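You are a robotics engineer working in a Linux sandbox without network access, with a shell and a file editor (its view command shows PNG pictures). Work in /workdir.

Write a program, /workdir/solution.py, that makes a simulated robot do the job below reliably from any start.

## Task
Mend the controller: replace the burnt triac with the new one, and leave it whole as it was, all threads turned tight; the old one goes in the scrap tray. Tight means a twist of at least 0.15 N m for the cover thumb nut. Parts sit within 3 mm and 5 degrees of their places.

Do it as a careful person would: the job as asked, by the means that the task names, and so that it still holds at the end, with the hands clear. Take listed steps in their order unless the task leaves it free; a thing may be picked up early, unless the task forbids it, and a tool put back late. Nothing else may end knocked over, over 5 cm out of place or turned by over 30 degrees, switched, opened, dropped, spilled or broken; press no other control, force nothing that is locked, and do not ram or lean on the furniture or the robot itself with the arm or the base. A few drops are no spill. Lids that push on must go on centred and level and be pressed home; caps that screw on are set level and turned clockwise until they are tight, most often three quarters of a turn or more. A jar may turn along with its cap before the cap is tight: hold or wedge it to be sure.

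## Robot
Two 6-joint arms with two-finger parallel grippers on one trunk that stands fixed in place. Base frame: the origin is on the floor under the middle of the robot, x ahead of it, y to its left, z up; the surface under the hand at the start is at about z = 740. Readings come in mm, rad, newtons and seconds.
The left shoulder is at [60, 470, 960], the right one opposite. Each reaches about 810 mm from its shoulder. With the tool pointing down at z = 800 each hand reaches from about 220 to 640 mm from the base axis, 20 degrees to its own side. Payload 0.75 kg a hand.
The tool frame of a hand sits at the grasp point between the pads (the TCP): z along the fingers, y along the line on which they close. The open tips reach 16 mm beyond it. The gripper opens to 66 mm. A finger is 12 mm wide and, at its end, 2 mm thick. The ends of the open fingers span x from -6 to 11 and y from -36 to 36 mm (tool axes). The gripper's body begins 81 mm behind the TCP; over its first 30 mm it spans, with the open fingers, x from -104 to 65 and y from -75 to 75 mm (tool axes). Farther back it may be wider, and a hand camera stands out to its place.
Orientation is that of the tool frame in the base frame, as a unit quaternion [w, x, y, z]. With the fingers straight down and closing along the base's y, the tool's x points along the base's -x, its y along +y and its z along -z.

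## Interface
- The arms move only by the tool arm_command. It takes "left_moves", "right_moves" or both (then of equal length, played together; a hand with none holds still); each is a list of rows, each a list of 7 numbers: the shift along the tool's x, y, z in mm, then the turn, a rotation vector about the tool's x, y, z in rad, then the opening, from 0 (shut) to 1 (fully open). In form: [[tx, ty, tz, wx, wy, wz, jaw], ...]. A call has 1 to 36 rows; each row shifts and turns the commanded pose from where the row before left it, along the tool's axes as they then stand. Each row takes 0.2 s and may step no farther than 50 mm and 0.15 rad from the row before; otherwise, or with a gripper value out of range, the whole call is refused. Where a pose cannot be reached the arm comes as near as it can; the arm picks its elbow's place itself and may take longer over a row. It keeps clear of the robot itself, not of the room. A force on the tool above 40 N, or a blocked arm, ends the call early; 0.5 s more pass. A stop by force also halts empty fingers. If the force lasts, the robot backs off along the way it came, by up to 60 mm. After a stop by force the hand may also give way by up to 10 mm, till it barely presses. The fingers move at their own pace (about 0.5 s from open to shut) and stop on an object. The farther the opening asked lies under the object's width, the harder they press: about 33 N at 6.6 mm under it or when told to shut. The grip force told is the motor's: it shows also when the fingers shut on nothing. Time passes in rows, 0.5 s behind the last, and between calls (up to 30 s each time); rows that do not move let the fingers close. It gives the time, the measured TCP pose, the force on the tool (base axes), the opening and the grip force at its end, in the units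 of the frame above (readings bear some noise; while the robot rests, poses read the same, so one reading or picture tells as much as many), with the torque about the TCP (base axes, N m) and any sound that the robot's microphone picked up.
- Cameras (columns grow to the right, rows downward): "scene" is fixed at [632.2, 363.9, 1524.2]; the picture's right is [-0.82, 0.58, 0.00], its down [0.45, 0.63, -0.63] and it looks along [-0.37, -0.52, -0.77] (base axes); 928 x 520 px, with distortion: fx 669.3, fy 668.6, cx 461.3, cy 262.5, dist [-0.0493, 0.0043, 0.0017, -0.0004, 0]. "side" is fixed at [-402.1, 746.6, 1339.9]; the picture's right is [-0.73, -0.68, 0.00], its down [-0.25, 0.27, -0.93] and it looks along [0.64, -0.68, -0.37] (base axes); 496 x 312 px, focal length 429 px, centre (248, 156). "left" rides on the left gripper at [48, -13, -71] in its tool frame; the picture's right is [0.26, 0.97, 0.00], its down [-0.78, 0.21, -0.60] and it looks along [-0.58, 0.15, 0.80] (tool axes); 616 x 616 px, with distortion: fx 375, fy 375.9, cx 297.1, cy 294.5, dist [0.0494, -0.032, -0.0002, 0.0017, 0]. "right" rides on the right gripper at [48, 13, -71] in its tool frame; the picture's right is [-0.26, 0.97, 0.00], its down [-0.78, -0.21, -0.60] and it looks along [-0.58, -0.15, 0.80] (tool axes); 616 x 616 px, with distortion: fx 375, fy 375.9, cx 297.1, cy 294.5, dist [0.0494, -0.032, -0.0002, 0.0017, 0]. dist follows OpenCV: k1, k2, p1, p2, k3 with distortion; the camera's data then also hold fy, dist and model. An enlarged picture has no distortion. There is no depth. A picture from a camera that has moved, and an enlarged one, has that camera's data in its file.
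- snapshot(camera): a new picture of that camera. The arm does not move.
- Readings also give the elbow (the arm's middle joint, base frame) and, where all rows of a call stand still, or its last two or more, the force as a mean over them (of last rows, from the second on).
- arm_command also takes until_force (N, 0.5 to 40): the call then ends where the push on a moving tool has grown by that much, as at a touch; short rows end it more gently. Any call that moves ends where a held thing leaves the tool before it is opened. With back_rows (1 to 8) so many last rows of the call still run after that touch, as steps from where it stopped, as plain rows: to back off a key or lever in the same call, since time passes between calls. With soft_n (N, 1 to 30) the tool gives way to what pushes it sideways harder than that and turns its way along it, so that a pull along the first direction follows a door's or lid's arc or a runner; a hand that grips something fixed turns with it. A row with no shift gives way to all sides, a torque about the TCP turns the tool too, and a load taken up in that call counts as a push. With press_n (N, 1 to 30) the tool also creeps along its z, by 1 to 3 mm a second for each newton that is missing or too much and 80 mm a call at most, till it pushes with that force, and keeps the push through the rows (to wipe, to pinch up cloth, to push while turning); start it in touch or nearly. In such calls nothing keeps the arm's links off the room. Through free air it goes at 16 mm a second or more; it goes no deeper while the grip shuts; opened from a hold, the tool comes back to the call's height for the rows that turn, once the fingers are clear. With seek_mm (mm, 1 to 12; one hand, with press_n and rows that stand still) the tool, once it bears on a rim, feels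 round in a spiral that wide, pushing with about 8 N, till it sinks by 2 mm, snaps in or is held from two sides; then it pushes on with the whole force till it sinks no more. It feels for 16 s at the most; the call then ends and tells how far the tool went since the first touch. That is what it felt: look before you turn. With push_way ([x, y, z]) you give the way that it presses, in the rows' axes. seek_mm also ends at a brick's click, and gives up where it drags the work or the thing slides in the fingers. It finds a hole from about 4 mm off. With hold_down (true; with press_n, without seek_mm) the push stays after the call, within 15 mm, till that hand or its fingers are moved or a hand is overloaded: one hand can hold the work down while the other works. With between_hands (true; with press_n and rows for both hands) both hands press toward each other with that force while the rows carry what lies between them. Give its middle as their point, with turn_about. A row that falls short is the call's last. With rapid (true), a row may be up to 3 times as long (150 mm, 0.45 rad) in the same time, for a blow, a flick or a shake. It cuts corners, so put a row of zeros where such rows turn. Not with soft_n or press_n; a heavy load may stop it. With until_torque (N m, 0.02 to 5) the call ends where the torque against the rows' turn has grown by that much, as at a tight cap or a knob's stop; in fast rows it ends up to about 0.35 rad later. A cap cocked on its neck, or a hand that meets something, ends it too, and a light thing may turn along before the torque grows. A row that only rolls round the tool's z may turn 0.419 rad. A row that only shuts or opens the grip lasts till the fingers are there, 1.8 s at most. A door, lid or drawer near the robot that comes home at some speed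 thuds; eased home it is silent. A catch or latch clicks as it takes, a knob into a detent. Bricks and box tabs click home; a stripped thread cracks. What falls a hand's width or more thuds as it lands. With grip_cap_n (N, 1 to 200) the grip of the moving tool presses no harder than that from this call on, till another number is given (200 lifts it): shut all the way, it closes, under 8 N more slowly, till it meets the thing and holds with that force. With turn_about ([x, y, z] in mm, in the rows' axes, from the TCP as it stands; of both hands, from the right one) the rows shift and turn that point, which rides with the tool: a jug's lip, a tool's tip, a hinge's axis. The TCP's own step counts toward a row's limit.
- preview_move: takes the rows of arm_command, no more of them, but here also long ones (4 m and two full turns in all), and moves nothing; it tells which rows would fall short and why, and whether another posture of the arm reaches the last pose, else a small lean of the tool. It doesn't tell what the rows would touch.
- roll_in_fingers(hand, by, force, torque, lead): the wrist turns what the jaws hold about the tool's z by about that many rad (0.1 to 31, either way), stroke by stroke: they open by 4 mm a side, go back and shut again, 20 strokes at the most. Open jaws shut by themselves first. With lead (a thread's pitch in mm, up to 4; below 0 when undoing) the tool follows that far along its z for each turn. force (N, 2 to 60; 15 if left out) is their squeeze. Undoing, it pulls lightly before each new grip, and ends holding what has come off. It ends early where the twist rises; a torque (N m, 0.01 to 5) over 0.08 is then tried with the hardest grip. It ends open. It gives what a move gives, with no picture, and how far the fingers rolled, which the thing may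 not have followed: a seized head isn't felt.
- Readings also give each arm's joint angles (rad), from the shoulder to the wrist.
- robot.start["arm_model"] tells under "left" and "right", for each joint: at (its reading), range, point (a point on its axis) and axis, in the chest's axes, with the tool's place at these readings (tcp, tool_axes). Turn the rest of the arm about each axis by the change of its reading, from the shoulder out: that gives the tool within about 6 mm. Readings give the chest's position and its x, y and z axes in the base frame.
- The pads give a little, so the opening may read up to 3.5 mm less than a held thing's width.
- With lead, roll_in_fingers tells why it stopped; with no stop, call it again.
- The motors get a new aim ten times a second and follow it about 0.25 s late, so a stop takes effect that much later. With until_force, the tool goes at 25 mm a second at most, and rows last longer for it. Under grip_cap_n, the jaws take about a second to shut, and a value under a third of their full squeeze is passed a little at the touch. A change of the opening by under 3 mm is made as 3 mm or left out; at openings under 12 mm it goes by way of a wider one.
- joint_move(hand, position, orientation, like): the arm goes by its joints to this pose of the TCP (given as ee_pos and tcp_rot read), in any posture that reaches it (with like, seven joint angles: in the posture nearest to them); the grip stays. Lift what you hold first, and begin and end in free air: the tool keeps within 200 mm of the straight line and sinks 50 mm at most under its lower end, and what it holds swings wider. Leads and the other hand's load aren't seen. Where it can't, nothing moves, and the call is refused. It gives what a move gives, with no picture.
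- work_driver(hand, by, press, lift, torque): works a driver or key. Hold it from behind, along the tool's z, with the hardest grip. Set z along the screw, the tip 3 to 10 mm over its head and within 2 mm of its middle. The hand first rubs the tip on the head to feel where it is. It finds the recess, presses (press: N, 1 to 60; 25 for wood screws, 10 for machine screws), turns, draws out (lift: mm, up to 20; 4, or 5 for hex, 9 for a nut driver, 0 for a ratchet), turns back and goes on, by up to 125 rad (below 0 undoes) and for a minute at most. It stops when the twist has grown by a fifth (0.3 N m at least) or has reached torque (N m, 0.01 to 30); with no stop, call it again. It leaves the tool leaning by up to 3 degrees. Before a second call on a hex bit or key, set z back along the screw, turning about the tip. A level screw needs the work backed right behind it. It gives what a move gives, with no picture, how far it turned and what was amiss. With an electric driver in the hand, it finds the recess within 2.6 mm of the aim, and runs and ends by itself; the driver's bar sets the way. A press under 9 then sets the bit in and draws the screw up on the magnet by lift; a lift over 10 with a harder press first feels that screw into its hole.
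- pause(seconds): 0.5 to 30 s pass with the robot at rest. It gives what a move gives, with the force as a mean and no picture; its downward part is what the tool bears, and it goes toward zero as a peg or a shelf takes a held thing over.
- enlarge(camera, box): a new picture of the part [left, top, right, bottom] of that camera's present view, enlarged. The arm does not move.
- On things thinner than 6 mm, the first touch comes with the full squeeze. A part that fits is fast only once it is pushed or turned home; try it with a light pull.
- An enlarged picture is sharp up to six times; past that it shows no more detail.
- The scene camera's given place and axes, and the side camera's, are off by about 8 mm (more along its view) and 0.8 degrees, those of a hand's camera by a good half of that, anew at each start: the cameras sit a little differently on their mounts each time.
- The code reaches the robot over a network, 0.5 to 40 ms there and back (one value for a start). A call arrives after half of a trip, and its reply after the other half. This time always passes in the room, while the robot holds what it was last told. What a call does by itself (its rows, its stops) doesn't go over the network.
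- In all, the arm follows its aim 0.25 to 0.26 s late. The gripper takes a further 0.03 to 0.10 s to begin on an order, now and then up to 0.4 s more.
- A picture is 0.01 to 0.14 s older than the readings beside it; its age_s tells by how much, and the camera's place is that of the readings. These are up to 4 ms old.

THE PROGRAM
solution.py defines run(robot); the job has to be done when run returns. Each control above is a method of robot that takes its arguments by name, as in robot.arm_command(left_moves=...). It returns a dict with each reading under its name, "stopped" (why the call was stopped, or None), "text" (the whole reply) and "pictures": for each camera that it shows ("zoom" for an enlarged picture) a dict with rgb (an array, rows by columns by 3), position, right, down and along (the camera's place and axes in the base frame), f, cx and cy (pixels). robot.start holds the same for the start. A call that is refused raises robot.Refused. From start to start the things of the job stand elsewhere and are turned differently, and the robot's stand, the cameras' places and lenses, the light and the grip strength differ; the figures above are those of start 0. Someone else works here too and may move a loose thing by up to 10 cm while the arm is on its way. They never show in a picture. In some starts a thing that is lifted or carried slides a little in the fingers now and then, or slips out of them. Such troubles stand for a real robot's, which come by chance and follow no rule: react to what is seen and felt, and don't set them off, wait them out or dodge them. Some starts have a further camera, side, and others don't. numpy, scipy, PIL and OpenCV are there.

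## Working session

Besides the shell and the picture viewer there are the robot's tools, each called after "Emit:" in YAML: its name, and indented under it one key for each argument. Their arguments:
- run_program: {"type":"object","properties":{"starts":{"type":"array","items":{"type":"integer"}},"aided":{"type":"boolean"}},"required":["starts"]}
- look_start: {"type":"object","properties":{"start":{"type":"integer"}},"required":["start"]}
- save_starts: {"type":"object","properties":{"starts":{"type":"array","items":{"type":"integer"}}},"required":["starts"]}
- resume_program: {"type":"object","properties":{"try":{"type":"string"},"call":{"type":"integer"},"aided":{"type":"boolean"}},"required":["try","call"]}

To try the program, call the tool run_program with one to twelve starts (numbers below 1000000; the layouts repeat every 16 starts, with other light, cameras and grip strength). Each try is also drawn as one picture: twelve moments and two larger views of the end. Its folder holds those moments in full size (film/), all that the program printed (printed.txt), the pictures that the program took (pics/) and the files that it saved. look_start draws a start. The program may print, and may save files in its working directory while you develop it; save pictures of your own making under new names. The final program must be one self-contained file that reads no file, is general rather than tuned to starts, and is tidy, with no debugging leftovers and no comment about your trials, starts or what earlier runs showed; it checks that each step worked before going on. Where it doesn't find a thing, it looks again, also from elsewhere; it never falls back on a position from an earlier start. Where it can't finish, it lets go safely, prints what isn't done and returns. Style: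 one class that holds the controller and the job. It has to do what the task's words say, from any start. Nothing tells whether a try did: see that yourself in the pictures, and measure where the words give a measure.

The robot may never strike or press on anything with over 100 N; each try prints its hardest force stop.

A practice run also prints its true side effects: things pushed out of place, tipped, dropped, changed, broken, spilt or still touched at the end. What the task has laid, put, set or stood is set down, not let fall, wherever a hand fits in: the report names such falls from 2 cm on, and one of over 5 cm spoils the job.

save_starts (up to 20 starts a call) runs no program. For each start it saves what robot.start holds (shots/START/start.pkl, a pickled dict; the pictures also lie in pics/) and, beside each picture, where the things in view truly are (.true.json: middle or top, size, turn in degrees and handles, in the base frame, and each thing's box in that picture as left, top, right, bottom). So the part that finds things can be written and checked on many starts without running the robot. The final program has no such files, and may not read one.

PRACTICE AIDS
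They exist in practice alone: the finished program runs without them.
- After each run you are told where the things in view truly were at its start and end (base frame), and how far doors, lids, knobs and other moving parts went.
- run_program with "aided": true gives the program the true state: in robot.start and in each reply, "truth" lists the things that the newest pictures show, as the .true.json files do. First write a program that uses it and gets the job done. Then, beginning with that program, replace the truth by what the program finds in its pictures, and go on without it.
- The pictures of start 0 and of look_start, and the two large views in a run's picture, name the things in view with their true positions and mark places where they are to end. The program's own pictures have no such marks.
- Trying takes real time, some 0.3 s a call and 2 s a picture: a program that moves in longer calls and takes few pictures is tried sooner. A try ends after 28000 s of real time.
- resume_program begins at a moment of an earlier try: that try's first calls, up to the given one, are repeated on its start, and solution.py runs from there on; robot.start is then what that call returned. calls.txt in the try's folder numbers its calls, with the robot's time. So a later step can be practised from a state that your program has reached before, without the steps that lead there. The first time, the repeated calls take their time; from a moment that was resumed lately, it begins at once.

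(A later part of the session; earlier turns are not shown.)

```bash
cd /workdir; sed -n 260,520p src/steps.py; cat src/devtail.py
```

```text
        """Turn a seated nut on in small steps from a wrist angle, with the pads' middles, until the twist is
        ample or the fingers have ridden over one of its facets. Gives the greatest twist, beyond the wrist's friction."""
        arm = self.right
        self.grip(arm, 36)
        self.sync(arm)
        self.roll(arm, roll - 0.3 - arm.q[5])
        idle = []
        for _ in range(6):
            self.roll(arm, 0.05)
            idle.append(-arm.moment @ arm.read[:3, 2])
        self.regrip_nut(nut, arm.q[5], TIPS[0])
        self.bear(arm, self.tool(arm), -8 * UP)
        twists = [0.0]
        for _ in range(36):
            self.roll(arm, 0.04)
            twists.append(-arm.moment @ arm.read[:3, 2] - np.mean(idle[1:]))
            means = np.convolve(twists, [0.5, 0.5], 'valid')
            if means[-1] > TARGET_TWIST or (means[:-16] > 0.12).any():
                break
        log('tighten', np.mean(idle[1:]), np.array(twists))
        self.relax(arm)
        self.grip(arm, 36)
        return means.max()

    def screw_on(self, nut):
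        self.bring_near()
        if nut.fitted:
            self.reach_nut(nut)
            self.regrip_nut(nut, STROKE / 2)
            self.comes_off(nut)
        else:
            self.fetch(self.right, nut, NUT_GRASP)
        if self.right.held:
            self.start_nut(nut)
        wanted = TIGHT + 0.07
        for number in range(12):
            self.regrip_nut(nut, -STROKE / 2)
            if nut.turned > STROKE + 7:
                self.stroke(nut, STROKE)
            elif self.stroke(nut, STROKE, 0.08, until_torque=0.08):
                if self.tighten(nut, 0.2 * (number % 3 - 1)) > wanted:
                    return self.rise(self.right, 30)
                wanted = max(wanted - 0.02, TIGHT + 0.03)
        raise RuntimeError('the %s does not get tight' % nut.name)

    # ------------------------------------------------------------ the steps

    def find_parts(self):
        for thing in (self.tray, self.new):
            if thing.pose is None:
                self.search(self.left, thing, apply(self.mat, [0, 0.6 * MAT_HALF[1], 0]))
        self.withdraw(self.left)

    def take_knob_off(self):
        right, left = self.right, self.left
        if self.knob.fitted:
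            self.withdraw(right)
            press = tips_at([0, 13, COVER_TOP], np.pi / 2, 0.78, -1.3)
            self.travel(left, raised(self.box @ press, 35), 0)
            self.see_controller(left, [0, 13, COVER_TOP])
            self.settle(left, raised(self.box @ press, 7), TIPS, 1.5, 2)
            self.bear(left, self.box @ press, -3 * UP)
            self.bear(left, self.box @ press, -24 * UP, 6)
            self.hover_over(right, self.knob, KNOB_PULL, 30, 48)
            self.pull(right, self.knob, KNOB_PULL, 26)
            self.relax(left)
            self.rise(left, 40)
            self.withdraw(left)
            self.see_controller(right, [0, SHAFT, COVER_TOP])
        self.lay_aside(self.knob)

    def take_cover_off(self):
        arm, cover = self.right, self.cover
        if cover.fitted:
            self.bring_near()
            self.hover_over(arm, cover, COVER_GRASP, 42, FULL_OPENING)
            self.close_on(arm, cover.pose @ COVER_GRASP, 2 * COVER_HALF[0], 15)
            self.note_hold(arm, cover, COVER_GRASP)
            start = self.tool(arm)
            for height in (5, 11, 19, 28, 40):
                self.bear(arm, raised(start, height))
        self.lay_aside(cover)

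    def in_tray(self, thing):
        return (np.abs(apply(inverse(self.tray.pose), thing.pose[:3, 3])) < TRAY_HALF + [-10, -10, 15]).all()

    def scrap_old_triac(self):
        arm, old, tray = self.left, self.old, self.tray
        if old.fitted:
            self.hold_housing(-10, 0.56)
            self.bear(self.right, raised(self.tool(self.right), -1), -20 * UP, 5)
            self.hover_over(arm, old, TRIAC_GRASP, 38, 26)
            self.pull(arm, old, TRIAC_GRASP, 42)
            self.check_hold(arm)
            self.release_housing()
            self.withdraw(self.right)
        elif self.in_tray(old):
            return
        else:
            self.take(arm, old, self.top_grasp(arm, old, old.pose)[1])
        R = resting(self.tool(arm) @ arm.hold)[:3, :3]
        height = self.level + TRAY_FLOOR + half_height(old, pose(0 * UP, R))
        self.travel(arm, within_reach(arm, pose([*tray.pose[:2, 3], height + 60], R) @ inverse(arm.hold), spare=15))
        self.find_again(arm, tray)
        self.put_down(arm, pose([*tray.pose[:2, 3], height], R))
        self.find_again(arm, old)
        self.find_again(arm, tray)
        if not self.in_tray(old):
            raise RuntimeError('the burnt triac is not in the tray')

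    def fit_new_triac(self):
        self.fetch(self.left, self.new, TRIAC_GRASP)
        self.line_up(self.left, 42, 10)
        self.press_home(self.left, 1, 3.4)
        self.withdraw(self.left)

    def put_cover_on(self):
        arm, cover = self.right, self.cover
        self.travel(arm, self.box @ tips_at([0, -25, 80], np.pi / 2), FULL_OPENING)
        self.see_controller(arm, COVER_TOP * UP)
        if cover.fitted:
            return
        self.take(arm, cover, COVER_GRASP)
        self.carry(arm, self.box @ cover.seat @ pose([-55, -120, 0]), 36)
        self.confirm_hold(arm)
        self.see_controller(arm, COVER_TOP * UP, 3.5)
        self.move(arm, self.seated(arm, 36))
        self.move(arm, self.seated(arm, 30), step=3)
        self.confirm_hold(arm)
        self.settle(arm, self.seated(arm, 30), TIPS, 0.5, 4)
        for height in (21, 13, 6, 0, -2):
            self.bear(arm, self.seated(arm, max(height, self.misfit(arm)[2] - 10)), rows=4)
            log('cover down', self.misfit(arm) * [1, 1, 1, 57, 57, 57])
            if self.misfit(arm)[2] > height + 10:
                self.feel_in(arm)
        if self.misfit(arm)[2] > 4.5:
            raise RuntimeError('the cover does not go over the studs')
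        cover.fitted = True
        self.let_go(arm, 40)
        self.see_controller(arm, COVER_TOP * UP)

    def put_knob_on(self):
        self.bring_near()
        self.fetch(self.right, self.knob, KNOB_GRASP)
        self.line_up(self.right, 34, 18)
        self.press_home(self.right, 11, 5)

    def finish(self):
        self.slide(self.home, 14)
        for arm in (self.right, self.left):
            self.withdraw(arm)

    # ------------------------------------------------------------ the job

    def free_hands(self):
        """Get both hands out of the work, set down what they hold, and draw them back."""
        for arm in (self.left, self.right):
            if self.tool(arm)[2, 3] < self.level + 120:
                self.relax(arm)
                if not arm.held:
                    self.grip(arm, arm.opening + 12)
                self.rise(arm, 45)
            self.sync(arm)
        for arm in (self.left, self.right):
            if not arm.held:
                self.withdraw(arm)
        for arm in (self.left, self.right):
            if arm.held:
                self.park(arm)
                self.withdraw(arm)

    def retrieve(self, thing):
        """Find a thing that has gone astray, and take it off the controller if it lies loose on it."""
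        arm = self.left if thing in (self.old, self.new, self.tray) else self.right
        thing.fitted = False
        self.search(arm, thing, thing.pose[:3, 3])
        place = apply(inverse(self.box), thing.pose[:3, 3])
        if thing in (self.cover, self.old, *self.nuts):
            off = np.abs(place - thing.seat[:3, 3])
            thing.fitted = (off < ([7, 7, 12] if thing in self.nuts else 4.5)).all()
        if not thing.fitted and (np.abs(place[:2]) < np.add(COVER_HALF, 5)).all():
            self.take(arm, thing, self.top_grasp(arm, thing, thing.pose)[1])
            self.park(arm)
        self.withdraw(arm)

    def recover(self, thorough):
        """Free the hands and find what has gone astray; thorough: look over all the loose parts again."""
        self.free_hands()
        if self.home is not None:
            self.find_controller()
        for thing in self.things:
            loose = not thing.fitted and thing in (self.knob, self.new, *self.nuts)
            if thing.pose is not None and (thing.missing or (thorough and loose)):
                self.retrieve(thing)

    def attempt(self, step):
        """Carry out a step, putting things right and trying again after any trouble. Tells whether it is done."""
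        for number in range(6):
            try:
                if number:
                    self.recover(number % 2 == 0)
                step()
                return True
            except self.troubles as trouble:
                print('Trouble: %s.' % str(trouble).rstrip('.'))
        return False

    def stand_back(self):
        """Leave the work: lay down what is in hand, if need be straight below, and draw the hands back."""
        with suppress(*self.troubles):
            return self.free_hands()
        for arm in (self.left, self.right):
            with suppress(*self.troubles):
                if arm.held:
                    self.play(arm, [raised(arm.aim, self.level - self.tool(arm)[2, 3])], until_force=8)
                arm.held = None
                self.grip(arm, arm.opening + 14)
                self.rise(arm, 60)

    def steps(self):
        first, second = self.nuts
        return [('find the controller', self.survey),
                ('find the new triac and the tray', self.find_parts),
                ('bring the controller within reach', self.bring_near),
                ('pull the knob off', self.take_knob_off),
                ('unscrew the right nut', lambda: self.unscrew(first)),
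                ('unscrew the left nut', lambda: self.unscrew(second)),
                ('lift the cover off', self.take_cover_off),
                ('put the burnt triac in the tray', self.scrap_old_triac),
                ('fit the new triac', self.fit_new_triac),
                ('put the cover on', self.put_cover_on),
                ('screw the right nut on', lambda: self.screw_on(first)),
                ('screw the left nut on', lambda: self.screw_on(second)),
                ('push the knob on', self.put_knob_on),
                ('put the controller back', self.finish)]

    def mend(self):
        steps = self.steps()
        while steps and self.attempt(steps[0][1]):
            steps.pop(0)
        if steps:
            self.stand_back()
            print('Not done: %s.' % '; '.join(name for name, _ in steps))
        else:
            print('The triac is replaced, and the controller is whole again.')


def run(robot):
    Mender(robot).mend()


import pickle, base64, traceback, copy, time as _time
np.set_printoptions(precision=2, suppress=True, linewidth=200)
NCALL = [0]
def log(*a):
    with open('log.txt', 'a') as f: builtins.print('[%d]' % NCALL[0], *[('%.3f' % x if isinstance(x, float) else x) for x in a], file=f)
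_call = Mender.call
def _counted(self, name, **kw):
    NCALL[0] += 1
    try:
        r = _call(self, name, **kw)
    except self.robot.Refused:
        NCALL[0] -= 1; raise
    snd = [l for l in r.get('text', '').split('\n') if 'sound' in l.lower() or 'hear' in l.lower()]
    if snd or r.get('stopped'): log('!!', (r.get('stopped') or '')[:75], snd)
    for t in r.get('truth') or []:
        TRUTH.setdefault(t['name'], []).append(t)
    return r
TRUTH = {}
Mender.call = _counted
_look = Mender.look
def _logged_look(self, arm, *a, **k):
    v = _look(self, arm, *a, **k)
    NV[0] += 1
    pickle.dump(dict(n=NCALL[0], side=arm.side, pose=v.pose, tool=v.tool, told=v.told, mount=arm.mount, opening=v.opening, box=self.box, mat=self.mat, level=self.level, held=arm.held and arm.held.name, hold=getattr(arm, 'hold', None), poses={t.name: t.pose for t in self.things}), open('views.pkl', 'ab'))
    return v
NV = [0]
Mender.look = _logged_look
def checkpoint(m, name):
    d = {k: v for k, v in m.__dict__.items() if k not in ('robot', 'reply', 'troubles') and not callable(v)}
    for s in ('left', 'right'):
        d[s] = copy.copy(d[s]); L = d[s].lens; d[s].lens = SimpleNamespace(f=L.f, c=L.c, dist=L.dist, size=L.size)
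    things = d.pop('things')
    for k in ('cover', 'knob', 'nuts', 'old', 'new', 'tray'): d.pop(k)
    d['state'] = [{k: v for k, v in t.__dict__.items() if k not in ('shape', 'colour', 'half', 'seat', 'turns', 'rests')} for t in things]
    for s in ('left', 'right'): d[s].held = d[s].held and [t.name for t in things].index(d[s].held.name) + 1
    pickle.dump((NCALL[0], d), open('ck_%s.pkl' % name, 'wb')); log('CHECKPOINT', name, 't', m.reply['time_s'])
def restore(robot, blob):
    m = Mender.__new__(Mender); NCALL[0], d = pickle.loads(base64.b64decode(blob)); m.__dict__.update(d); m.robot = robot; m.reply = robot.start
    for a in (m.left, m.right): a.spin = np.sign(a.axes[5] @ a.tool[:3, 2])
    m.troubles = (RuntimeError, ValueError, cv2.error, robot.Refused); m.make_things(); m.heard = ''; m.__dict__.setdefault('place', m.box); m.__dict__.setdefault('lookouts', [(330, -90), (390, -60), (290, -10), (390, -170), (290, -200), (350, 30)])
    for t, s in zip(m.things, m.__dict__.pop('state', [])): t.__dict__.update(s)
    for a in (m.left, m.right): a.held = m.things[a.held - 1] if a.held else None
    return m
def show(m, arm, tag=''):
    T = m.tool(arm)
    log(tag, arm.side[0], 'p', T[:3, 3], 'rot', np.degrees(rotvec(T[:3, :3] @ DOWN)), 'F', arm.force, 'M', arm.moment, 'w', arm.opening, m.reply.get(arm.side + '_grip_force'), m.reply['stopped'] or '', m.reply.get('sound', ''))
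def torques(m, arm, tag=''):
    qa = arm.q.copy()
    for _ in range(8):
        qa = qa + np.linalg.solve(jacobian(arm, qa), pose_gap(chain(arm, qa)[0], arm.aim))
    F = np.array(m.reply.get(arm.side + '_mean force', arm.force))
    tau = jacobian(arm, arm.q).T @ np.r_[F / 1000, arm.moment]
    log(tag, 'lag', (arm.q - qa - sag(arm, arm.q)) * 1000, 'tau', tau, 'F', F)
def truth(m, *names):
    for t in m.reply.get('truth') or []:
        if any(n in t['name'] for n in names): log('   T', t['name'], t.get('centre'), t.get('yaw'), t.get('tilt'))
_attempt = Mender.attempt
import builtins
def print(*a, **k):
    if a and str(a[0]).startswith('Trouble'):
        log('TROUBLE', a[0], [f.name for f in traceback.extract_tb(__import__('sys').exc_info()[2])][1:])
    else: log(*a)
    builtins.print('[%d]' % NCALL[0], *a, **k)
def state(m):
    r = m.call('snapshot', camera='scene')
    if r.get('truth'): log('TRUTH', [(t['name'][:14], [int(v) for v in t['centre']], int(t['yaw']), t['tilt']) for t in r['truth'] if 'centre' in t and not any(w in t['name'] for w in ('leaflet', 'shirt')) and 200 < t['centre'][0] < 560 and abs(t['centre'][1]) < 380])
```

```bash
cd /workdir; cat full.py; cat build.py; cat final.py; cat pv.py; ls runs/037_start34 runs/037_start34/film; grep -h TROUBLE runs/037_*/log.txt | cut -c1-200; for s in 21 23 32 33 35 36 37 38 39 40 41; do echo $s; grep TRUTH runs/037_start$s/log.txt | tail -1 | cut -c1-420; done
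```

```text
def run(robot):
    m = restore(robot, BLOB) if 'BLOB' in globals() else Mender(robot)
    first = m.__dict__.pop('next_step', 0)
    for k, (name, step) in enumerate(m.steps()):
        if k < first: continue
        log('=====', k, name)
        ok = m.attempt(step)
        state(m)
        if not ok:
            m.stand_back(); print('NOT DONE', name); return
        m.next_step = k + 1; checkpoint(m, 's%02d' % (k + 1))
    print('ALL DONE')
import sys,base64,pickle
# build.py script.py [checkpoint.pkl]
s=''.join(open(f'src/{f}.py').read() for f in('head','geo','view','shapes','arm','job','work','steps','devtail'))
if len(sys.argv)>2:
    b=open(sys.argv[2],'rb').read();s+='BLOB = %r\n'%base64.b64encode(b);print('resume at call',pickle.loads(b)[0])
open('solution.py','w').write(s+open(sys.argv[1]).read())
# final.py: build the tidy program
import ast,re,sys
s=''.join(open(f'src/{f}.py').read() for f in('head','geo','view','shapes','arm','job','work','steps'))
def islog(n): return isinstance(n,ast.Expr) and isinstance(n.value,ast.Call) and getattr(n.value.func,'id','')=='log'
drop=set()
for n in ast.walk(ast.parse(s)):
    if islog(n) or (isinstance(n,(ast.If,ast.For)) and not n.orelse and all(islog(b) for b in n.body)):
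        drop|=set(range(n.lineno-1,n.end_lineno))
s='\n'.join(l for k,l in enumerate(s.split('\n')) if k not in drop and not l.endswith('# LOG'))
tree=ast.parse(s)
words=re.findall(r'\w+',s)
from collections import Counter
C=Counter(words)
for n in ast.walk(tree):
    if isinstance(n,ast.FunctionDef):
        if C[n.name]<2 and n.name not in('run','__init__'): print('unused def',n.name)
        stores={x.id for x in ast.walk(n) if isinstance(x,ast.Name) and isinstance(x.ctx,ast.Store)}|{a.arg for a in n.args.args}
        loads={x.id for x in ast.walk(n) if isinstance(x,ast.Name) and isinstance(x.ctx,ast.Load)}
        u=stores-loads-{'_','self','eye'}
        if u: print('unused in',n.name,u)
for n in tree.body:
    if isinstance(n,ast.Assign):
        for x in ast.walk(n):
            if isinstance(x,ast.Name) and isinstance(x.ctx,ast.Store) and C[x.id]<2: print('unused const',x.id)
import builtins
defined={x.id for x in ast.walk(tree) if isinstance(x,ast.Name) and isinstance(x.ctx,ast.Store)}|{n.name for n in ast.walk(tree) if isinstance(n,(ast.FunctionDef,ast.ClassDef,ast.ExceptHandler))}|{a.arg for a in ast.walk(tree) if isinstance(a,ast.arg)}|{a.asname or a.name for a in ast.walk(tree) if isinstance(a,ast.alias)}|set(dir(builtins))
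print('undefined',{x.id for x in ast.walk(tree) if isinstance(x,ast.Name)}-defined)
attrs={x.attr for x in ast.walk(tree) if isinstance(x,ast.Attribute) and getattr(x.value,'id','')=='self' and isinstance(x.ctx,ast.Load)}
print('no attr',attrs-defined-{x.attr for x in ast.walk(tree) if isinstance(x,ast.Attribute) and isinstance(x.ctx,ast.Store)})
print('long',[k+1 for k,l in enumerate(s.split('\n')) if len(l)>120])
open(sys.argv[1] if len(sys.argv)>1 else 'solution.py','w').write(s); print(len(s.split('\n')),'lines')
# pv.py cols scale run:call ... -> view/a.png
from dev import *
cols,sc=int(sys.argv[1]),float(sys.argv[2]); ims=[]; cache={}
for a in sys.argv[3:]:
    r,ns=a.split(':'); r='runs/'+r.replace('_','_start')
    V=cache.setdefault(r,None) or views(r); cache[r]=V
    for n in ns.split(','):
        im=cv2.imread(V[int(n)]['file']); im=cv2.resize(im,(int(616*sc),int(616*sc*im.shape[0]/im.shape[1])),interpolation=cv2.INTER_AREA)
        cv2.putText(im,a.split(':')[0]+':'+n,(4,14),0,0.5,(0,255,255),1); ims.append(im)
grid(ims,cols)
runs/037_start34:
calls.txt
ck_s01.pkl
ck_s02.pkl
ck_s03.pkl
ck_s04.pkl
ck_s05.pkl
ck_s06.pkl
ck_s07.pkl
ck_s08.pkl
ck_s09.pkl
film
film.png
log.txt
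pics
printed.txt
solution.py
views.pkl

runs/037_start34/film:
00_0s.png
01_35s.png
02_61s.png
03_98s.png
04_137s.png
05_199s.png
06_240s.png
07_319s.png
08_409s.png
09_489s.png
10_573s.png
11_614s.png
[363] TROUBLE Trouble: the cover has slipped out of the fingers. ['put_cover_on', 'carry', 'travel', 'move', 'play', 'lose_hold']
[399] TROUBLE Trouble: the right nut is not where it was. ['<lambda>', 'screw_on', 'fetch', 'take', 'find_again']
[257] TROUBLE Trouble: the cover has slipped out of the fingers. ['take_cover_off', 'lay_aside', 'park', 'put_down', 'carry', 'travel', 'move', 'play', 'lose_hold']
[300] TROUBLE Trouble: something is in the way of the right fingers. ['scrap_old_triac', 'hold_housing', 'close_on']
[413] TROUBLE Trouble: the cover is not where it was. ['put_cover_on', 'take', 'find_again']
[431] TROUBLE Trouble: the cover is not where it was. ['put_cover_on', 'take', 'find_again']
[463] TROUBLE Trouble: the cover is not where it was. ['put_cover_on', 'take', 'find_again']
[478] TROUBLE Trouble: the cover is not where it was. ['put_cover_on', 'take', 'find_again']
[510] TROUBLE Trouble: the cover is not where it was. ['put_cover_on', 'take', 'find_again']
[525] TROUBLE Trouble: the cover is not where it was. ['put_cover_on', 'take', 'find_again']
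[397] TROUBLE Trouble: the right nut has slipped out of the fingers. ['<lambda>', 'screw_on', 'start_nut', 'line_up', 'carry', 'travel', 'move', 'play', 'lose_hold']
[611] TROUBLE Trouble: the knob is not where it was. ['put_knob_on', 'fetch', 'take', 'find_again']
21
[659] TRUTH [('cream cover', [434, -48, 790], -89, 0), ('triac', [433, -18, 772], -89, 0), ('cover thumb nu', [433, 18, 801], -99, 0), ('cover thumb nu', [434, -114, 801], -81, 0), ('black controll', [434, -74, 807], -89, 0), ('burnt triac', [427, 127, 766], -92, 0), ('scrap tray', [427, 127, 760], -170, 0), ('controller hou', [434, -48, 781], -89, 0), ('green project ', [400, -47, 751], -90, 0)]
23
[653] TRUTH [('cream cover', [441, -51, 790], -90, 0), ('triac', [442, -22, 772], -90, 0), ('cover thumb nu', [442, 14, 801], -72, 0), ('cover thumb nu', [442, -118, 801], -64, 0), ('black controll', [442, -78, 807], -90, 0), ('burnt triac', [478, 116, 766], -90, 0), ('scrap tray', [478, 117, 760], 125, 0), ('controller hou', [442, -52, 781], -90, 0), ('green project ', [400, -47, 751], -90, 0)]
32
[643] TRUTH [('cream cover', [441, -101, 790], -90, 0), ('triac', [441, -72, 772], -90, 0), ('cover thumb nu', [440, -36, 801], -65, 0), ('cover thumb nu', [442, -168, 801], -69, 0), ('black controll', [441, -128, 807], -89, 0), ('burnt triac', [412, 107, 766], -91, 0), ('scrap tray', [412, 108, 760], -8, 0), ('controller hou', [441, -102, 781], -89, 0), ('green project ', [400, -96, 751], -90, 0)]
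33
[668] TRUTH [('cream cover', [487, -98, 790], -90, 0), ('triac', [488, -69, 772], -90, 0), ('cover thumb nu', [487, -33, 801], -63, 0), ('cover thumb nu', [488, -165, 801], -63, 0), ('black controll', [488, -125, 807], -88, 0), ('burnt triac', [454, 115, 766], -92, 0), ('scrap tray', [454, 115, 760], 86, 0), ('green project ', [450, -96, 751], -90, 0), ('controller hou', [488, -99, 781], -90, 0)]
35
[699] TRUTH [('cream cover', [441, -102, 790], -90, 0), ('triac', [441, -73, 772], -89, 0), ('cover thumb nu', [440, -37, 801], -87, 0), ('cover thumb nu', [441, -169, 801], -68, 0), ('black controll', [441, -129, 807], -91, 0), ('burnt triac', [450, 106, 766], -92, 0), ('scrap tray', [449, 108, 760], -90, 0), ('controller hou', [441, -103, 781], -90, 0), ('green project ', [400, -96, 751], -90, 0)]
36
[675] TRUTH [('cream cover', [441, -101, 790], -90, 0), ('triac', [440, -72, 772], -90, 0), ('cover thumb nu', [440, -36, 801], -73, 0), ('cover thumb nu', [440, -168, 801], -66, 0), ('black controll', [440, -128, 807], -91, 0), ('burnt triac', [494, 52, 766], -94, 0), ('controller hou', [440, -102, 781], -90, 0), ('green project ', [400, -96, 751], -90, 0), ('scrap tray', [493, 51, 760], -171, 0)]
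37
[657] TRUTH [('cream cover', [441, -51, 790], -89, 0), ('triac', [440, -21, 772], -89, 0), ('cover thumb nu', [440, 15, 801], -95, 0), ('cover thumb nu', [441, -117, 801], -60, 0), ('black controll', [441, -77, 807], -90, 0), ('burnt triac', [426, 127, 766], -104, 0), ('scrap tray', [427, 127, 760], -170, 0), ('controller hou', [441, -51, 781], -89, 0), ('green project ', [400, -46, 751], -90, 0)]
38
[665] TRUTH [('cream cover', [390, -51, 790], -90, 0), ('triac', [391, -22, 772], -90, 0), ('cover thumb nu', [390, 14, 801], -71, 0), ('cover thumb nu', [391, -118, 801], -73, 0), ('black controll', [391, -78, 807], -93, 0), ('burnt triac', [408, 113, 766], -93, 0), ('scrap tray', [407, 110, 760], 165, 0), ('controller hou', [391, -52, 781], -90, 0), ('green project ', [350, -46, 751], -90, 0)]
39
[633] TRUTH [('cream cover', [441, -51, 790], -90, 0), ('triac', [441, -22, 772], -90, 0), ('cover thumb nu', [441, 14, 801], -72, 0), ('cover thumb nu', [442, -118, 801], -79, 0), ('black controll', [441, -78, 807], -91, 0), ('burnt triac', [478, 118, 766], -88, 0), ('scrap tray', [478, 117, 760], 125, 0), ('controller hou', [441, -52, 781], -89, 0), ('green project ', [400, -47, 751], -90, 0)]
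40
[673] TRUTH [('cream cover', [442, -99, 790], -90, 0), ('triac', [442, -69, 772], -90, 0), ('cover thumb nu', [442, -33, 801], -65, 0), ('cover thumb nu', [443, -165, 801], -63, 0), ('black controll', [443, -125, 807], -90, 0), ('scrap tray', [407, 101, 760], 23, 0), ('controller hou', [442, -99, 781], -90, 0), ('green project ', [400, -96, 751], -90, 0)]
41
[623] TRUTH [('cream cover', [439, -99, 790], -89, 0), ('triac', [439, -69, 772], -89, 0), ('cover thumb nu', [439, -33, 801], -69, 0), ('cover thumb nu', [440, -165, 801], -75, 0), ('black controll', [440, -125, 807], -89, 0), ('burnt triac', [395, 74, 766], -94, 0), ('scrap tray', [394, 75, 760], -13, 0), ('controller hou', [440, -99, 781], -89, 0), ('green project ', [400, -96, 751], -90, 0)]
```

View /workdir/runs/037_start34/film.png

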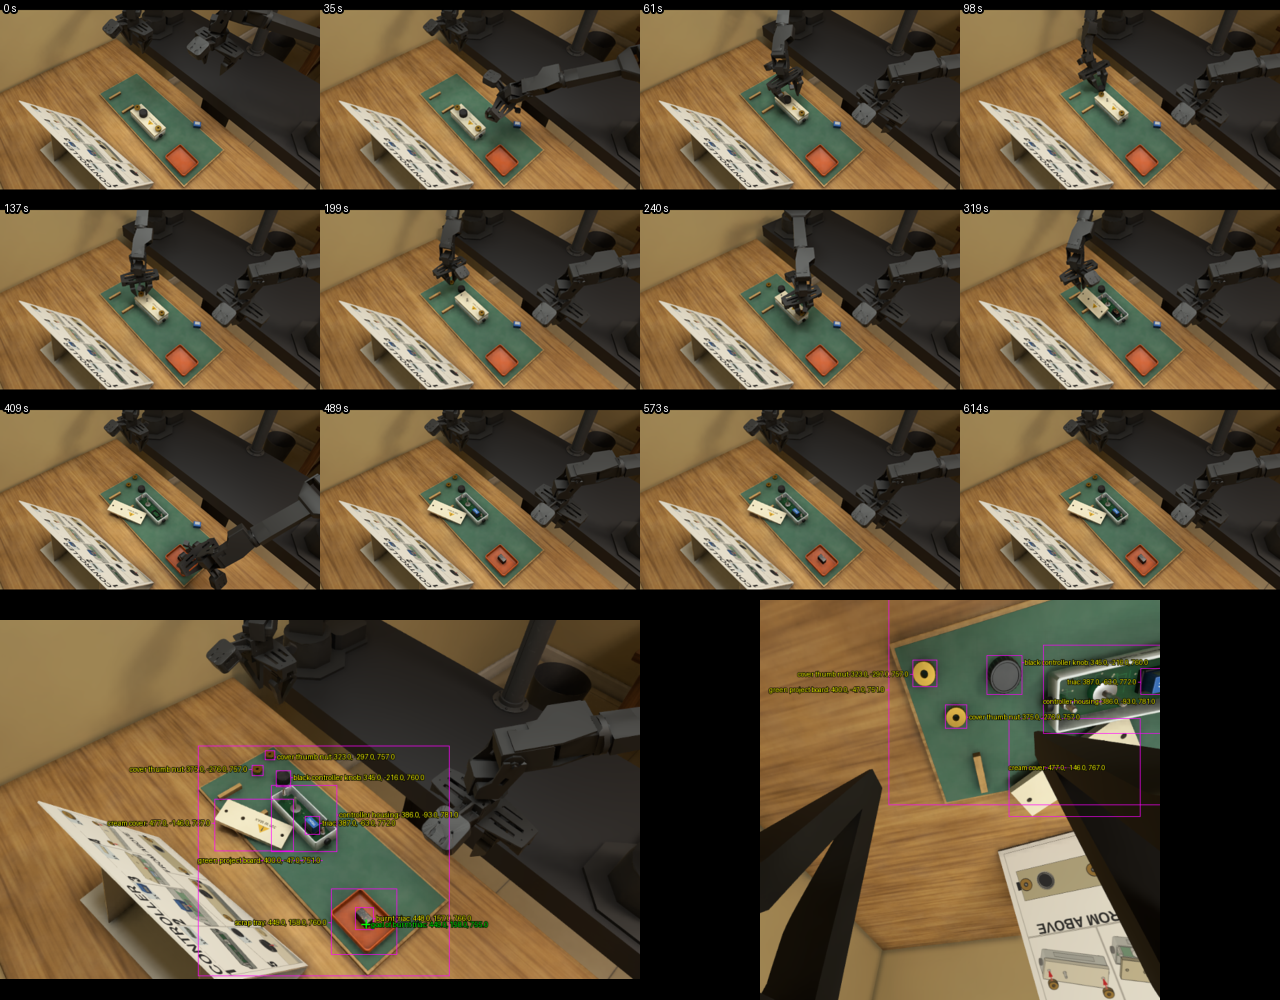

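View /workdir/runs/037_start40/film.png

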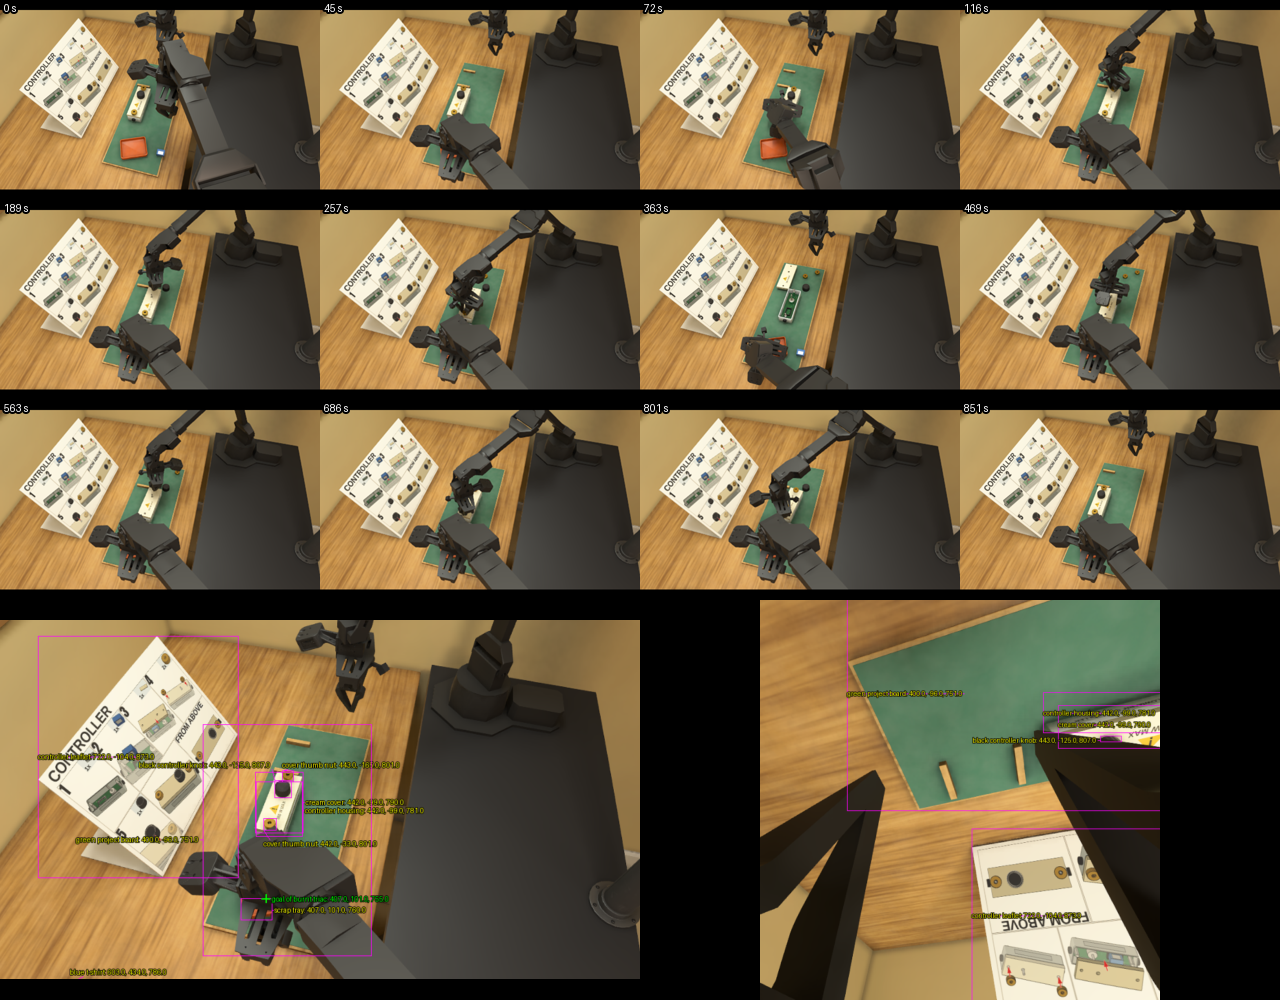

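```bash
cd /workdir; grep TRUTH runs/037_start40/log.txt | sed -n '8,12p' | cut -c1-520; grep -h "comes off" runs/037_*/log.txt | awk '{printf "%s/%s ", $4,$5}'; echo; grep -h -c farther runs/037_*/log.txt | tr '\n' ' '; echo; grep -h -A3 tighten runs/037_*/log.txt | grep -v "^--" | head -40 | cut -c1-250
```

```text
[299] TRUTH [('cream cover', [458, -267, 768], -90, 0), ('triac', [301, 94, 759], -178, 90), ('cover thumb nu', [325, -336, 757], -83, 0), ('cover thumb nu', [376, -296, 757], -84, 0), ('black controll', [357, -227, 760], -90, 0), ('burnt triac', [409, 100, 766], -90, 0), ('scrap tray', [407, 101, 760], 23, 0), ('green project ', [399, -97, 751], -90, 0), ('controller hou', [399, -104, 781], -90, 0)]
[364] TRUTH [('cream cover', [458, -267, 768], -90, 0), ('triac', [398, -74, 772], -90, 0), ('cover thumb nu', [325, -336, 757], -83, 0), ('cover thumb nu', [376, -296, 757], -84, 0), ('black controll', [357, -227, 760], -90, 0), ('burnt triac', [409, 100, 766], -90, 0), ('scrap tray', [407, 101, 760], 23, 0), ('controller hou', [398, -104, 781], -90, 0), ('green project ', [399, -97, 751], -90, 0)]
[394] TRUTH [('cream cover', [399, -104, 790], -90, 0), ('triac', [398, -74, 772], -90, 0), ('cover thumb nu', [325, -336, 757], -83, 0), ('cover thumb nu', [376, -296, 757], -84, 0), ('black controll', [357, -227, 760], -90, 0), ('burnt triac', [409, 100, 766], -90, 0), ('controller hou', [398, -104, 781], -90, 0), ('green project ', [400, -97, 751], -90, 0), ('scrap tray', [407, 101, 760], 23, 0)]
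[523] TRUTH [('cream cover', [397, -105, 790], -94, 0), ('triac', [400, -75, 772], -94, 0), ('cover thumb nu', [325, -336, 757], -83, 0), ('cover thumb nu', [393, -171, 801], -68, 0), ('black controll', [357, -227, 760], -90, 0), ('controller hou', [397, -105, 781], -94, 0), ('green project ', [400, -97, 751], -90, 0), ('scrap tray', [407, 101, 760], 23, 0)]
[631] TRUTH [('cream cover', [396, -102, 790], -96, 0), ('triac', [399, -72, 772], -96, 0), ('cover thumb nu', [403, -36, 801], -72, 0), ('cover thumb nu', [388, -167, 801], -70, 0), ('black controll', [357, -227, 760], -90, 0), ('controller hou', [396, -102, 781], -96, 0), ('green project ', [400, -96, 751], -90, 0), ('scrap tray', [407, 101, 760], 23, 0)]
0.863/0.025 0.913/0.221 -0.073/0.978 0.208/0.925 0.788/0.072 0.909/0.102 -0.072/0.979 0.042/0.926 0.856/0.111 0.872/0.151 -0.040/0.952 0.107/0.882 0.827/0.073 0.819/0.221 -0.128/0.920 0.918/0.916 -0.063/0.739 0.909/0.065 0.921/0.399 0.891/-0.045 0.933/0.609 0.929/0.350 0.919/0.270 -0.077/0.954 0.286/0.918 0.856/0.165 0.906/0.015 -0.171/0.937 0.198/0.960 0.899/0.123 0.900/0.372 -0.229/0.978 0.154/0.947 0.886/0.090 0.781/0.406 0.818/0.942 0.802/0.875 0.851/0.963 0.213/0.725 0.893/0.039 0.698/0.070 -0.054/0.958 0.490/0.898 0.918/0.065 0.901/0.270 0.883/0.330 0.039/0.823 0.487/0.959 0.917/-0.044 0.931/0.318 -0.175/0.934 0.266/0.951 
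0 0 0 0 0 1 0 2 0 0 0 0 
[509] tighten 0.037 [0.   0.1  0.16 0.22 0.29 0.32]
[513] TRUTH [('cream cover', [384, -92, 790], -93, 0), ('triac', [385, -62, 772], -93, 0), ('cover thumb nu', [324, -276, 757], -103, 0), ('cover thumb nu', [380, -158, 801], -85, 0), ('black controll', [355, -217, 760], -91, 0), ('burnt triac', [427
[513] CHECKPOINT s11 t 648.400
[513] ===== 11 screw the left nut on
[615] tighten 0.035 [0.   0.09 0.2  0.29 0.36]
[619] TRUTH [('cream cover', [383, -90, 790], -94, 0), ('triac', [385, -61, 772], -94, 0), ('cover thumb nu', [387, -25, 801], -103, 0), ('cover thumb nu', [378, -156, 801], -86, 0), ('black controll', [355, -217, 760], -91, 0), ('burnt triac', [427,
[619] CHECKPOINT s12 t 807.300
[619] ===== 12 push the knob on
[498] tighten 0.052 [0.   0.27 0.27 0.31]
[502] TRUTH [('cream cover', [380, -96, 790], -90, 0), ('triac', [380, -67, 772], -90, 0), ('cover thumb nu', [324, -277, 757], -86, 0), ('cover thumb nu', [381, -163, 801], -64, 0), ('black controll', [343, -218, 760], -90, 0), ('burnt triac', [478,
[502] CHECKPOINT s11 t 646.500
[502] ===== 11 screw the left nut on
[603] tighten 0.034 [0.   0.15 0.13 0.21 0.28 0.27]
[607] TRUTH [('cream cover', [378, -96, 790], -90, 0), ('triac', [378, -66, 772], -89, 0), ('cover thumb nu', [378, -30, 801], -72, 0), ('cover thumb nu', [379, -162, 801], -64, 0), ('black controll', [343, -218, 760], -90, 0), ('burnt triac', [478, 
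[607] CHECKPOINT s12 t 790.800
[607] ===== 12 push the knob on
[495] tighten 0.052 [0.   0.23 0.27 0.32]
[499] TRUTH [('cream cover', [388, -104, 790], -92, 0), ('triac', [389, -74, 772], -92, 0), ('cover thumb nu', [324, -296, 757], -78, 0), ('cover thumb nu', [386, -170, 801], -72, 0), ('black controll', [324, -207, 760], -89, 0), ('burnt triac', [412
[499] CHECKPOINT s11 t 626.000
[499] ===== 11 screw the left nut on
[596] tighten 0.039 [0.   0.19 0.25 0.25 0.3 ]
[600] TRUTH [('cream cover', [382, -98, 790], -94, 0), ('triac', [384, -69, 772], -94, 0), ('cover thumb nu', [387, -33, 801], -70, 0), ('cover thumb nu', [377, -165, 801], -74, 0), ('black controll', [324, -207, 760], -89, 0), ('burnt triac', [412, 
[600] CHECKPOINT s12 t 773.800
[600] ===== 12 push the knob on
[514] tighten 0.036 [0.   0.2  0.22 0.21 0.14 0.21 0.09 0.05 0.12 0.17 0.19 0.26 0.28]
[518] TRUTH [('cream cover', [393, -108, 790], -91, 0), ('triac', [395, -78, 772], -91, 0), ('cover thumb nu', [426, -334, 757], -86, 0), ('cover thumb nu', [393, -174, 801], -65, 0), ('black controll', [412, -237, 760], -91, 0), ('burnt triac', [454
[518] CHECKPOINT s11 t 654.100
[518] ===== 11 screw the left nut on
[622] tighten 0.038 [0.   0.12 0.27 0.3 ]
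[626] TRUTH [('cream cover', [400, -107, 790], -96, 0), ('triac', [404, -78, 772], -96, 0), ('cover thumb nu', [407, -42, 801], -69, 0), ('cover thumb nu', [394, -174, 801], -70, 0), ('black controll', [412, -237, 760], -91, 0), ('burnt triac', [454,
[626] CHECKPOINT s12 t 811.000
[626] ===== 12 push the knob on
[553] tighten 0.055 [0.   0.26 0.19 0.23 0.13 0.13 0.07 0.08 0.15 0.21 0.3  0.29]
[557] TRUTH [('cream cover', [384, -109, 790], -93, 0), ('triac', [385, -80, 772], -93, 0), ('cover thumb nu', [325, -306, 757], -94, 0), ('cover thumb nu', [380, -176, 801], -71, 0), ('black controll', [326, -218, 760], -91, 0), ('burnt triac', [450
[557] CHECKPOINT s11 t 691.800
[557] ===== 11 screw the left nut on
[648] tighten 0.048 [0.   0.29 0.29]
[652] TRUTH [('cream cover', [380, -107, 790], -93, 0), ('triac', [381, -78, 772], -93, 0), ('cover thumb nu', [383, -42, 801], -90, 0), ('cover thumb nu', [375, -174, 801], -72, 0), ('black controll', [326, -218, 760], -91, 0), ('burnt triac', [450,
[652] CHECKPOINT s12 t 829.300
[652] ===== 12 push the knob on
```

```bash
cd /workdir; cat dev.py ed.py; cat t2.py | head -50; sed -n '255,290p' runs/037_start34/calls.txt | cut -c1-100; python3 pv.py 4 0.6 037_34:267,268,272,273,277,278,280,281
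```

```text
import os
os.environ.setdefault('OMP_NUM_THREADS','1');os.environ.setdefault('OPENBLAS_NUM_THREADS','1')
from types import SimpleNamespace
import numpy as np, cv2, json, glob, pickle, sys, time, itertools
from scipy.spatial.transform import Rotation
from scipy.optimize import least_squares
np.set_printoptions(precision=2,suppress=True,linewidth=190)
exec(compile(''.join(open(f'/workdir/src/{_f}.py').read() for _f in ['geo','view','shapes','arm','job','work','steps']),'src','exec'))
def load(fn):
    p=json.load(open(fn[:-4]+'.json')); p['rgb']=cv2.imread(fn)[...,::-1].copy(); return make_view(p)
def overlay(v,items,sc=1,crop=None):
    im=cv2.resize(v.rgb[...,::-1],None,fx=sc,fy=sc,interpolation=cv2.INTER_CUBIC)
    for uv,col in items:
        for p in uv:
            if abs(p).max()<5000: cv2.circle(im,tuple(np.round(((p+.5)*sc-.5)*16).astype(int).tolist()),14,col,-1,cv2.LINE_AA,4)
    if crop is not None: im=im[int(crop[1]*sc):int(crop[3]*sc),int(crop[0]*sc):int(crop[2]*sc)]
    return im
def grid(ims,cols,fn='view/a.png'):
    h=max(i.shape[0] for i in ims);w=max(i.shape[1] for i in ims)
    ims=[np.pad(i,((0,h-i.shape[0]),(0,w-i.shape[1]),(0,0))) for i in ims]
    while len(ims)%cols: ims.append(ims[0]*0)
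    cv2.imwrite(fn,np.vstack([np.hstack(ims[k:k+cols]) for k in range(0,len(ims),cols)]))
def log(*a): print(*[('%.3f' % x if isinstance(x, float) else x) for x in a])
def views(run):
    """pictures of a dev run with the poses that the program gave them: {call: view}"""
    meta=[];f=open(run+'/views.pkl','rb')
    while True:
        try: meta.append(pickle.load(f))
        except EOFError: break
    fs=[x for x in sorted(glob.glob(run+'/pics/*.json'),key=lambda x:int(x.split('/')[-1].split('_')[0])) if 'true' not in x and '/000_' not in x]
    js=[(x,np.array(json.load(open(x))['position']),json.load(open(x))['f']) for x in fs];out={};k=0
    for m in meta:
        while k<len(js) and abs(js[k][1]-m['told'][:3,3]).max()>0.01:k+=1
        if k==len(js):break
        m['file']=js[k][0][:-5]+'.png';k+=1;out[m['n']]=m
    return out
def getview(m):
    v=load(m['file']);v.pose=m['pose'];v.tool=m['tool'];v.opening=m['opening'];v.meta=m
    Mender.hide_fingers(None,SimpleNamespace(mount=m['mount']),v);return v
import re
def sub(fn, a, b, n=1):
    fn='/workdir/src/%s.py'%fn
    s=open(fn).read()
    assert s.count(a)>=1, (fn,a)
    assert n!=1 or s.count(a)==1, (fn,a,s.count(a))
    open(fn,'w').write(s.replace(a,b))
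def func(fn, name, new):
    """replace a method (or a module function if name starts with a dot)"""
    fn='/workdir/src/%s.py'%fn
    s=open(fn).read()
    if name[0]=='.':
        m=re.search(r'^def %s\(.*?(?=^[^ \n]|\Z)'%name[1:], s, re.S|re.M); gap='\n\n\n'
    else:
        m=re.search(r'^    def %s\(.*?(?=^    def |^    # ---|^[^ \n]|\Z)'%name, s, re.S|re.M)
        gap='\n\n' if m and m.end()<len(s) else '\n'
    assert m,(fn,name)
    open(fn,'w').write(s[:m.start()]+(new.lstrip('\n').rstrip()+gap if new.strip() else '')+s[m.end():])
def run(robot):
    m = restore(robot, BLOB)
    m.knob.missing = m.nuts[0].missing = True
    m.recover(False)
    for k, (name, step) in enumerate(m.steps()):
        if k < 5: continue
        log('=====', k, name)
        ok = m.attempt(step)
        state(m)
        if not ok:
            print('NOT DONE', name); return
        m.next_step = k + 1; checkpoint(m, 's%02d' % (k + 1))
    print('ALL DONE')
255 314.0 s arm_command
256 315.1 s arm_command
257 317.4 s arm_command
258 318.3 s arm_command
259 319.3 s arm_command
260 320.6 s arm_command
261 321.3 s joint_move
262 322.1 s arm_command
263 325.2 s arm_command
264 327.0 s arm_command
265 327.0 s snapshot
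266 329.2 s arm_command
267 329.2 s snapshot
268 329.3 s enlarge
269 330.8 s arm_command
270 330.8 s snapshot
271 332.0 s arm_command
272 332.0 s snapshot
273 332.1 s enlarge
274 334.3 s arm_command
275 334.3 s snapshot
276 335.9 s arm_command
277 335.9 s snapshot
278 336.0 s enlarge
279 337.8 s arm_command
280 337.8 s snapshot
281 337.8 s enlarge
282 340.2 s arm_command
283 340.2 s snapshot
284 342.4 s arm_command
285 342.4 s snapshot
286 343.6 s arm_command
287 343.6 s snapshot
288 347.0 s arm_command
289 347.0 s snapshot
290 348.0 s arm_command
```

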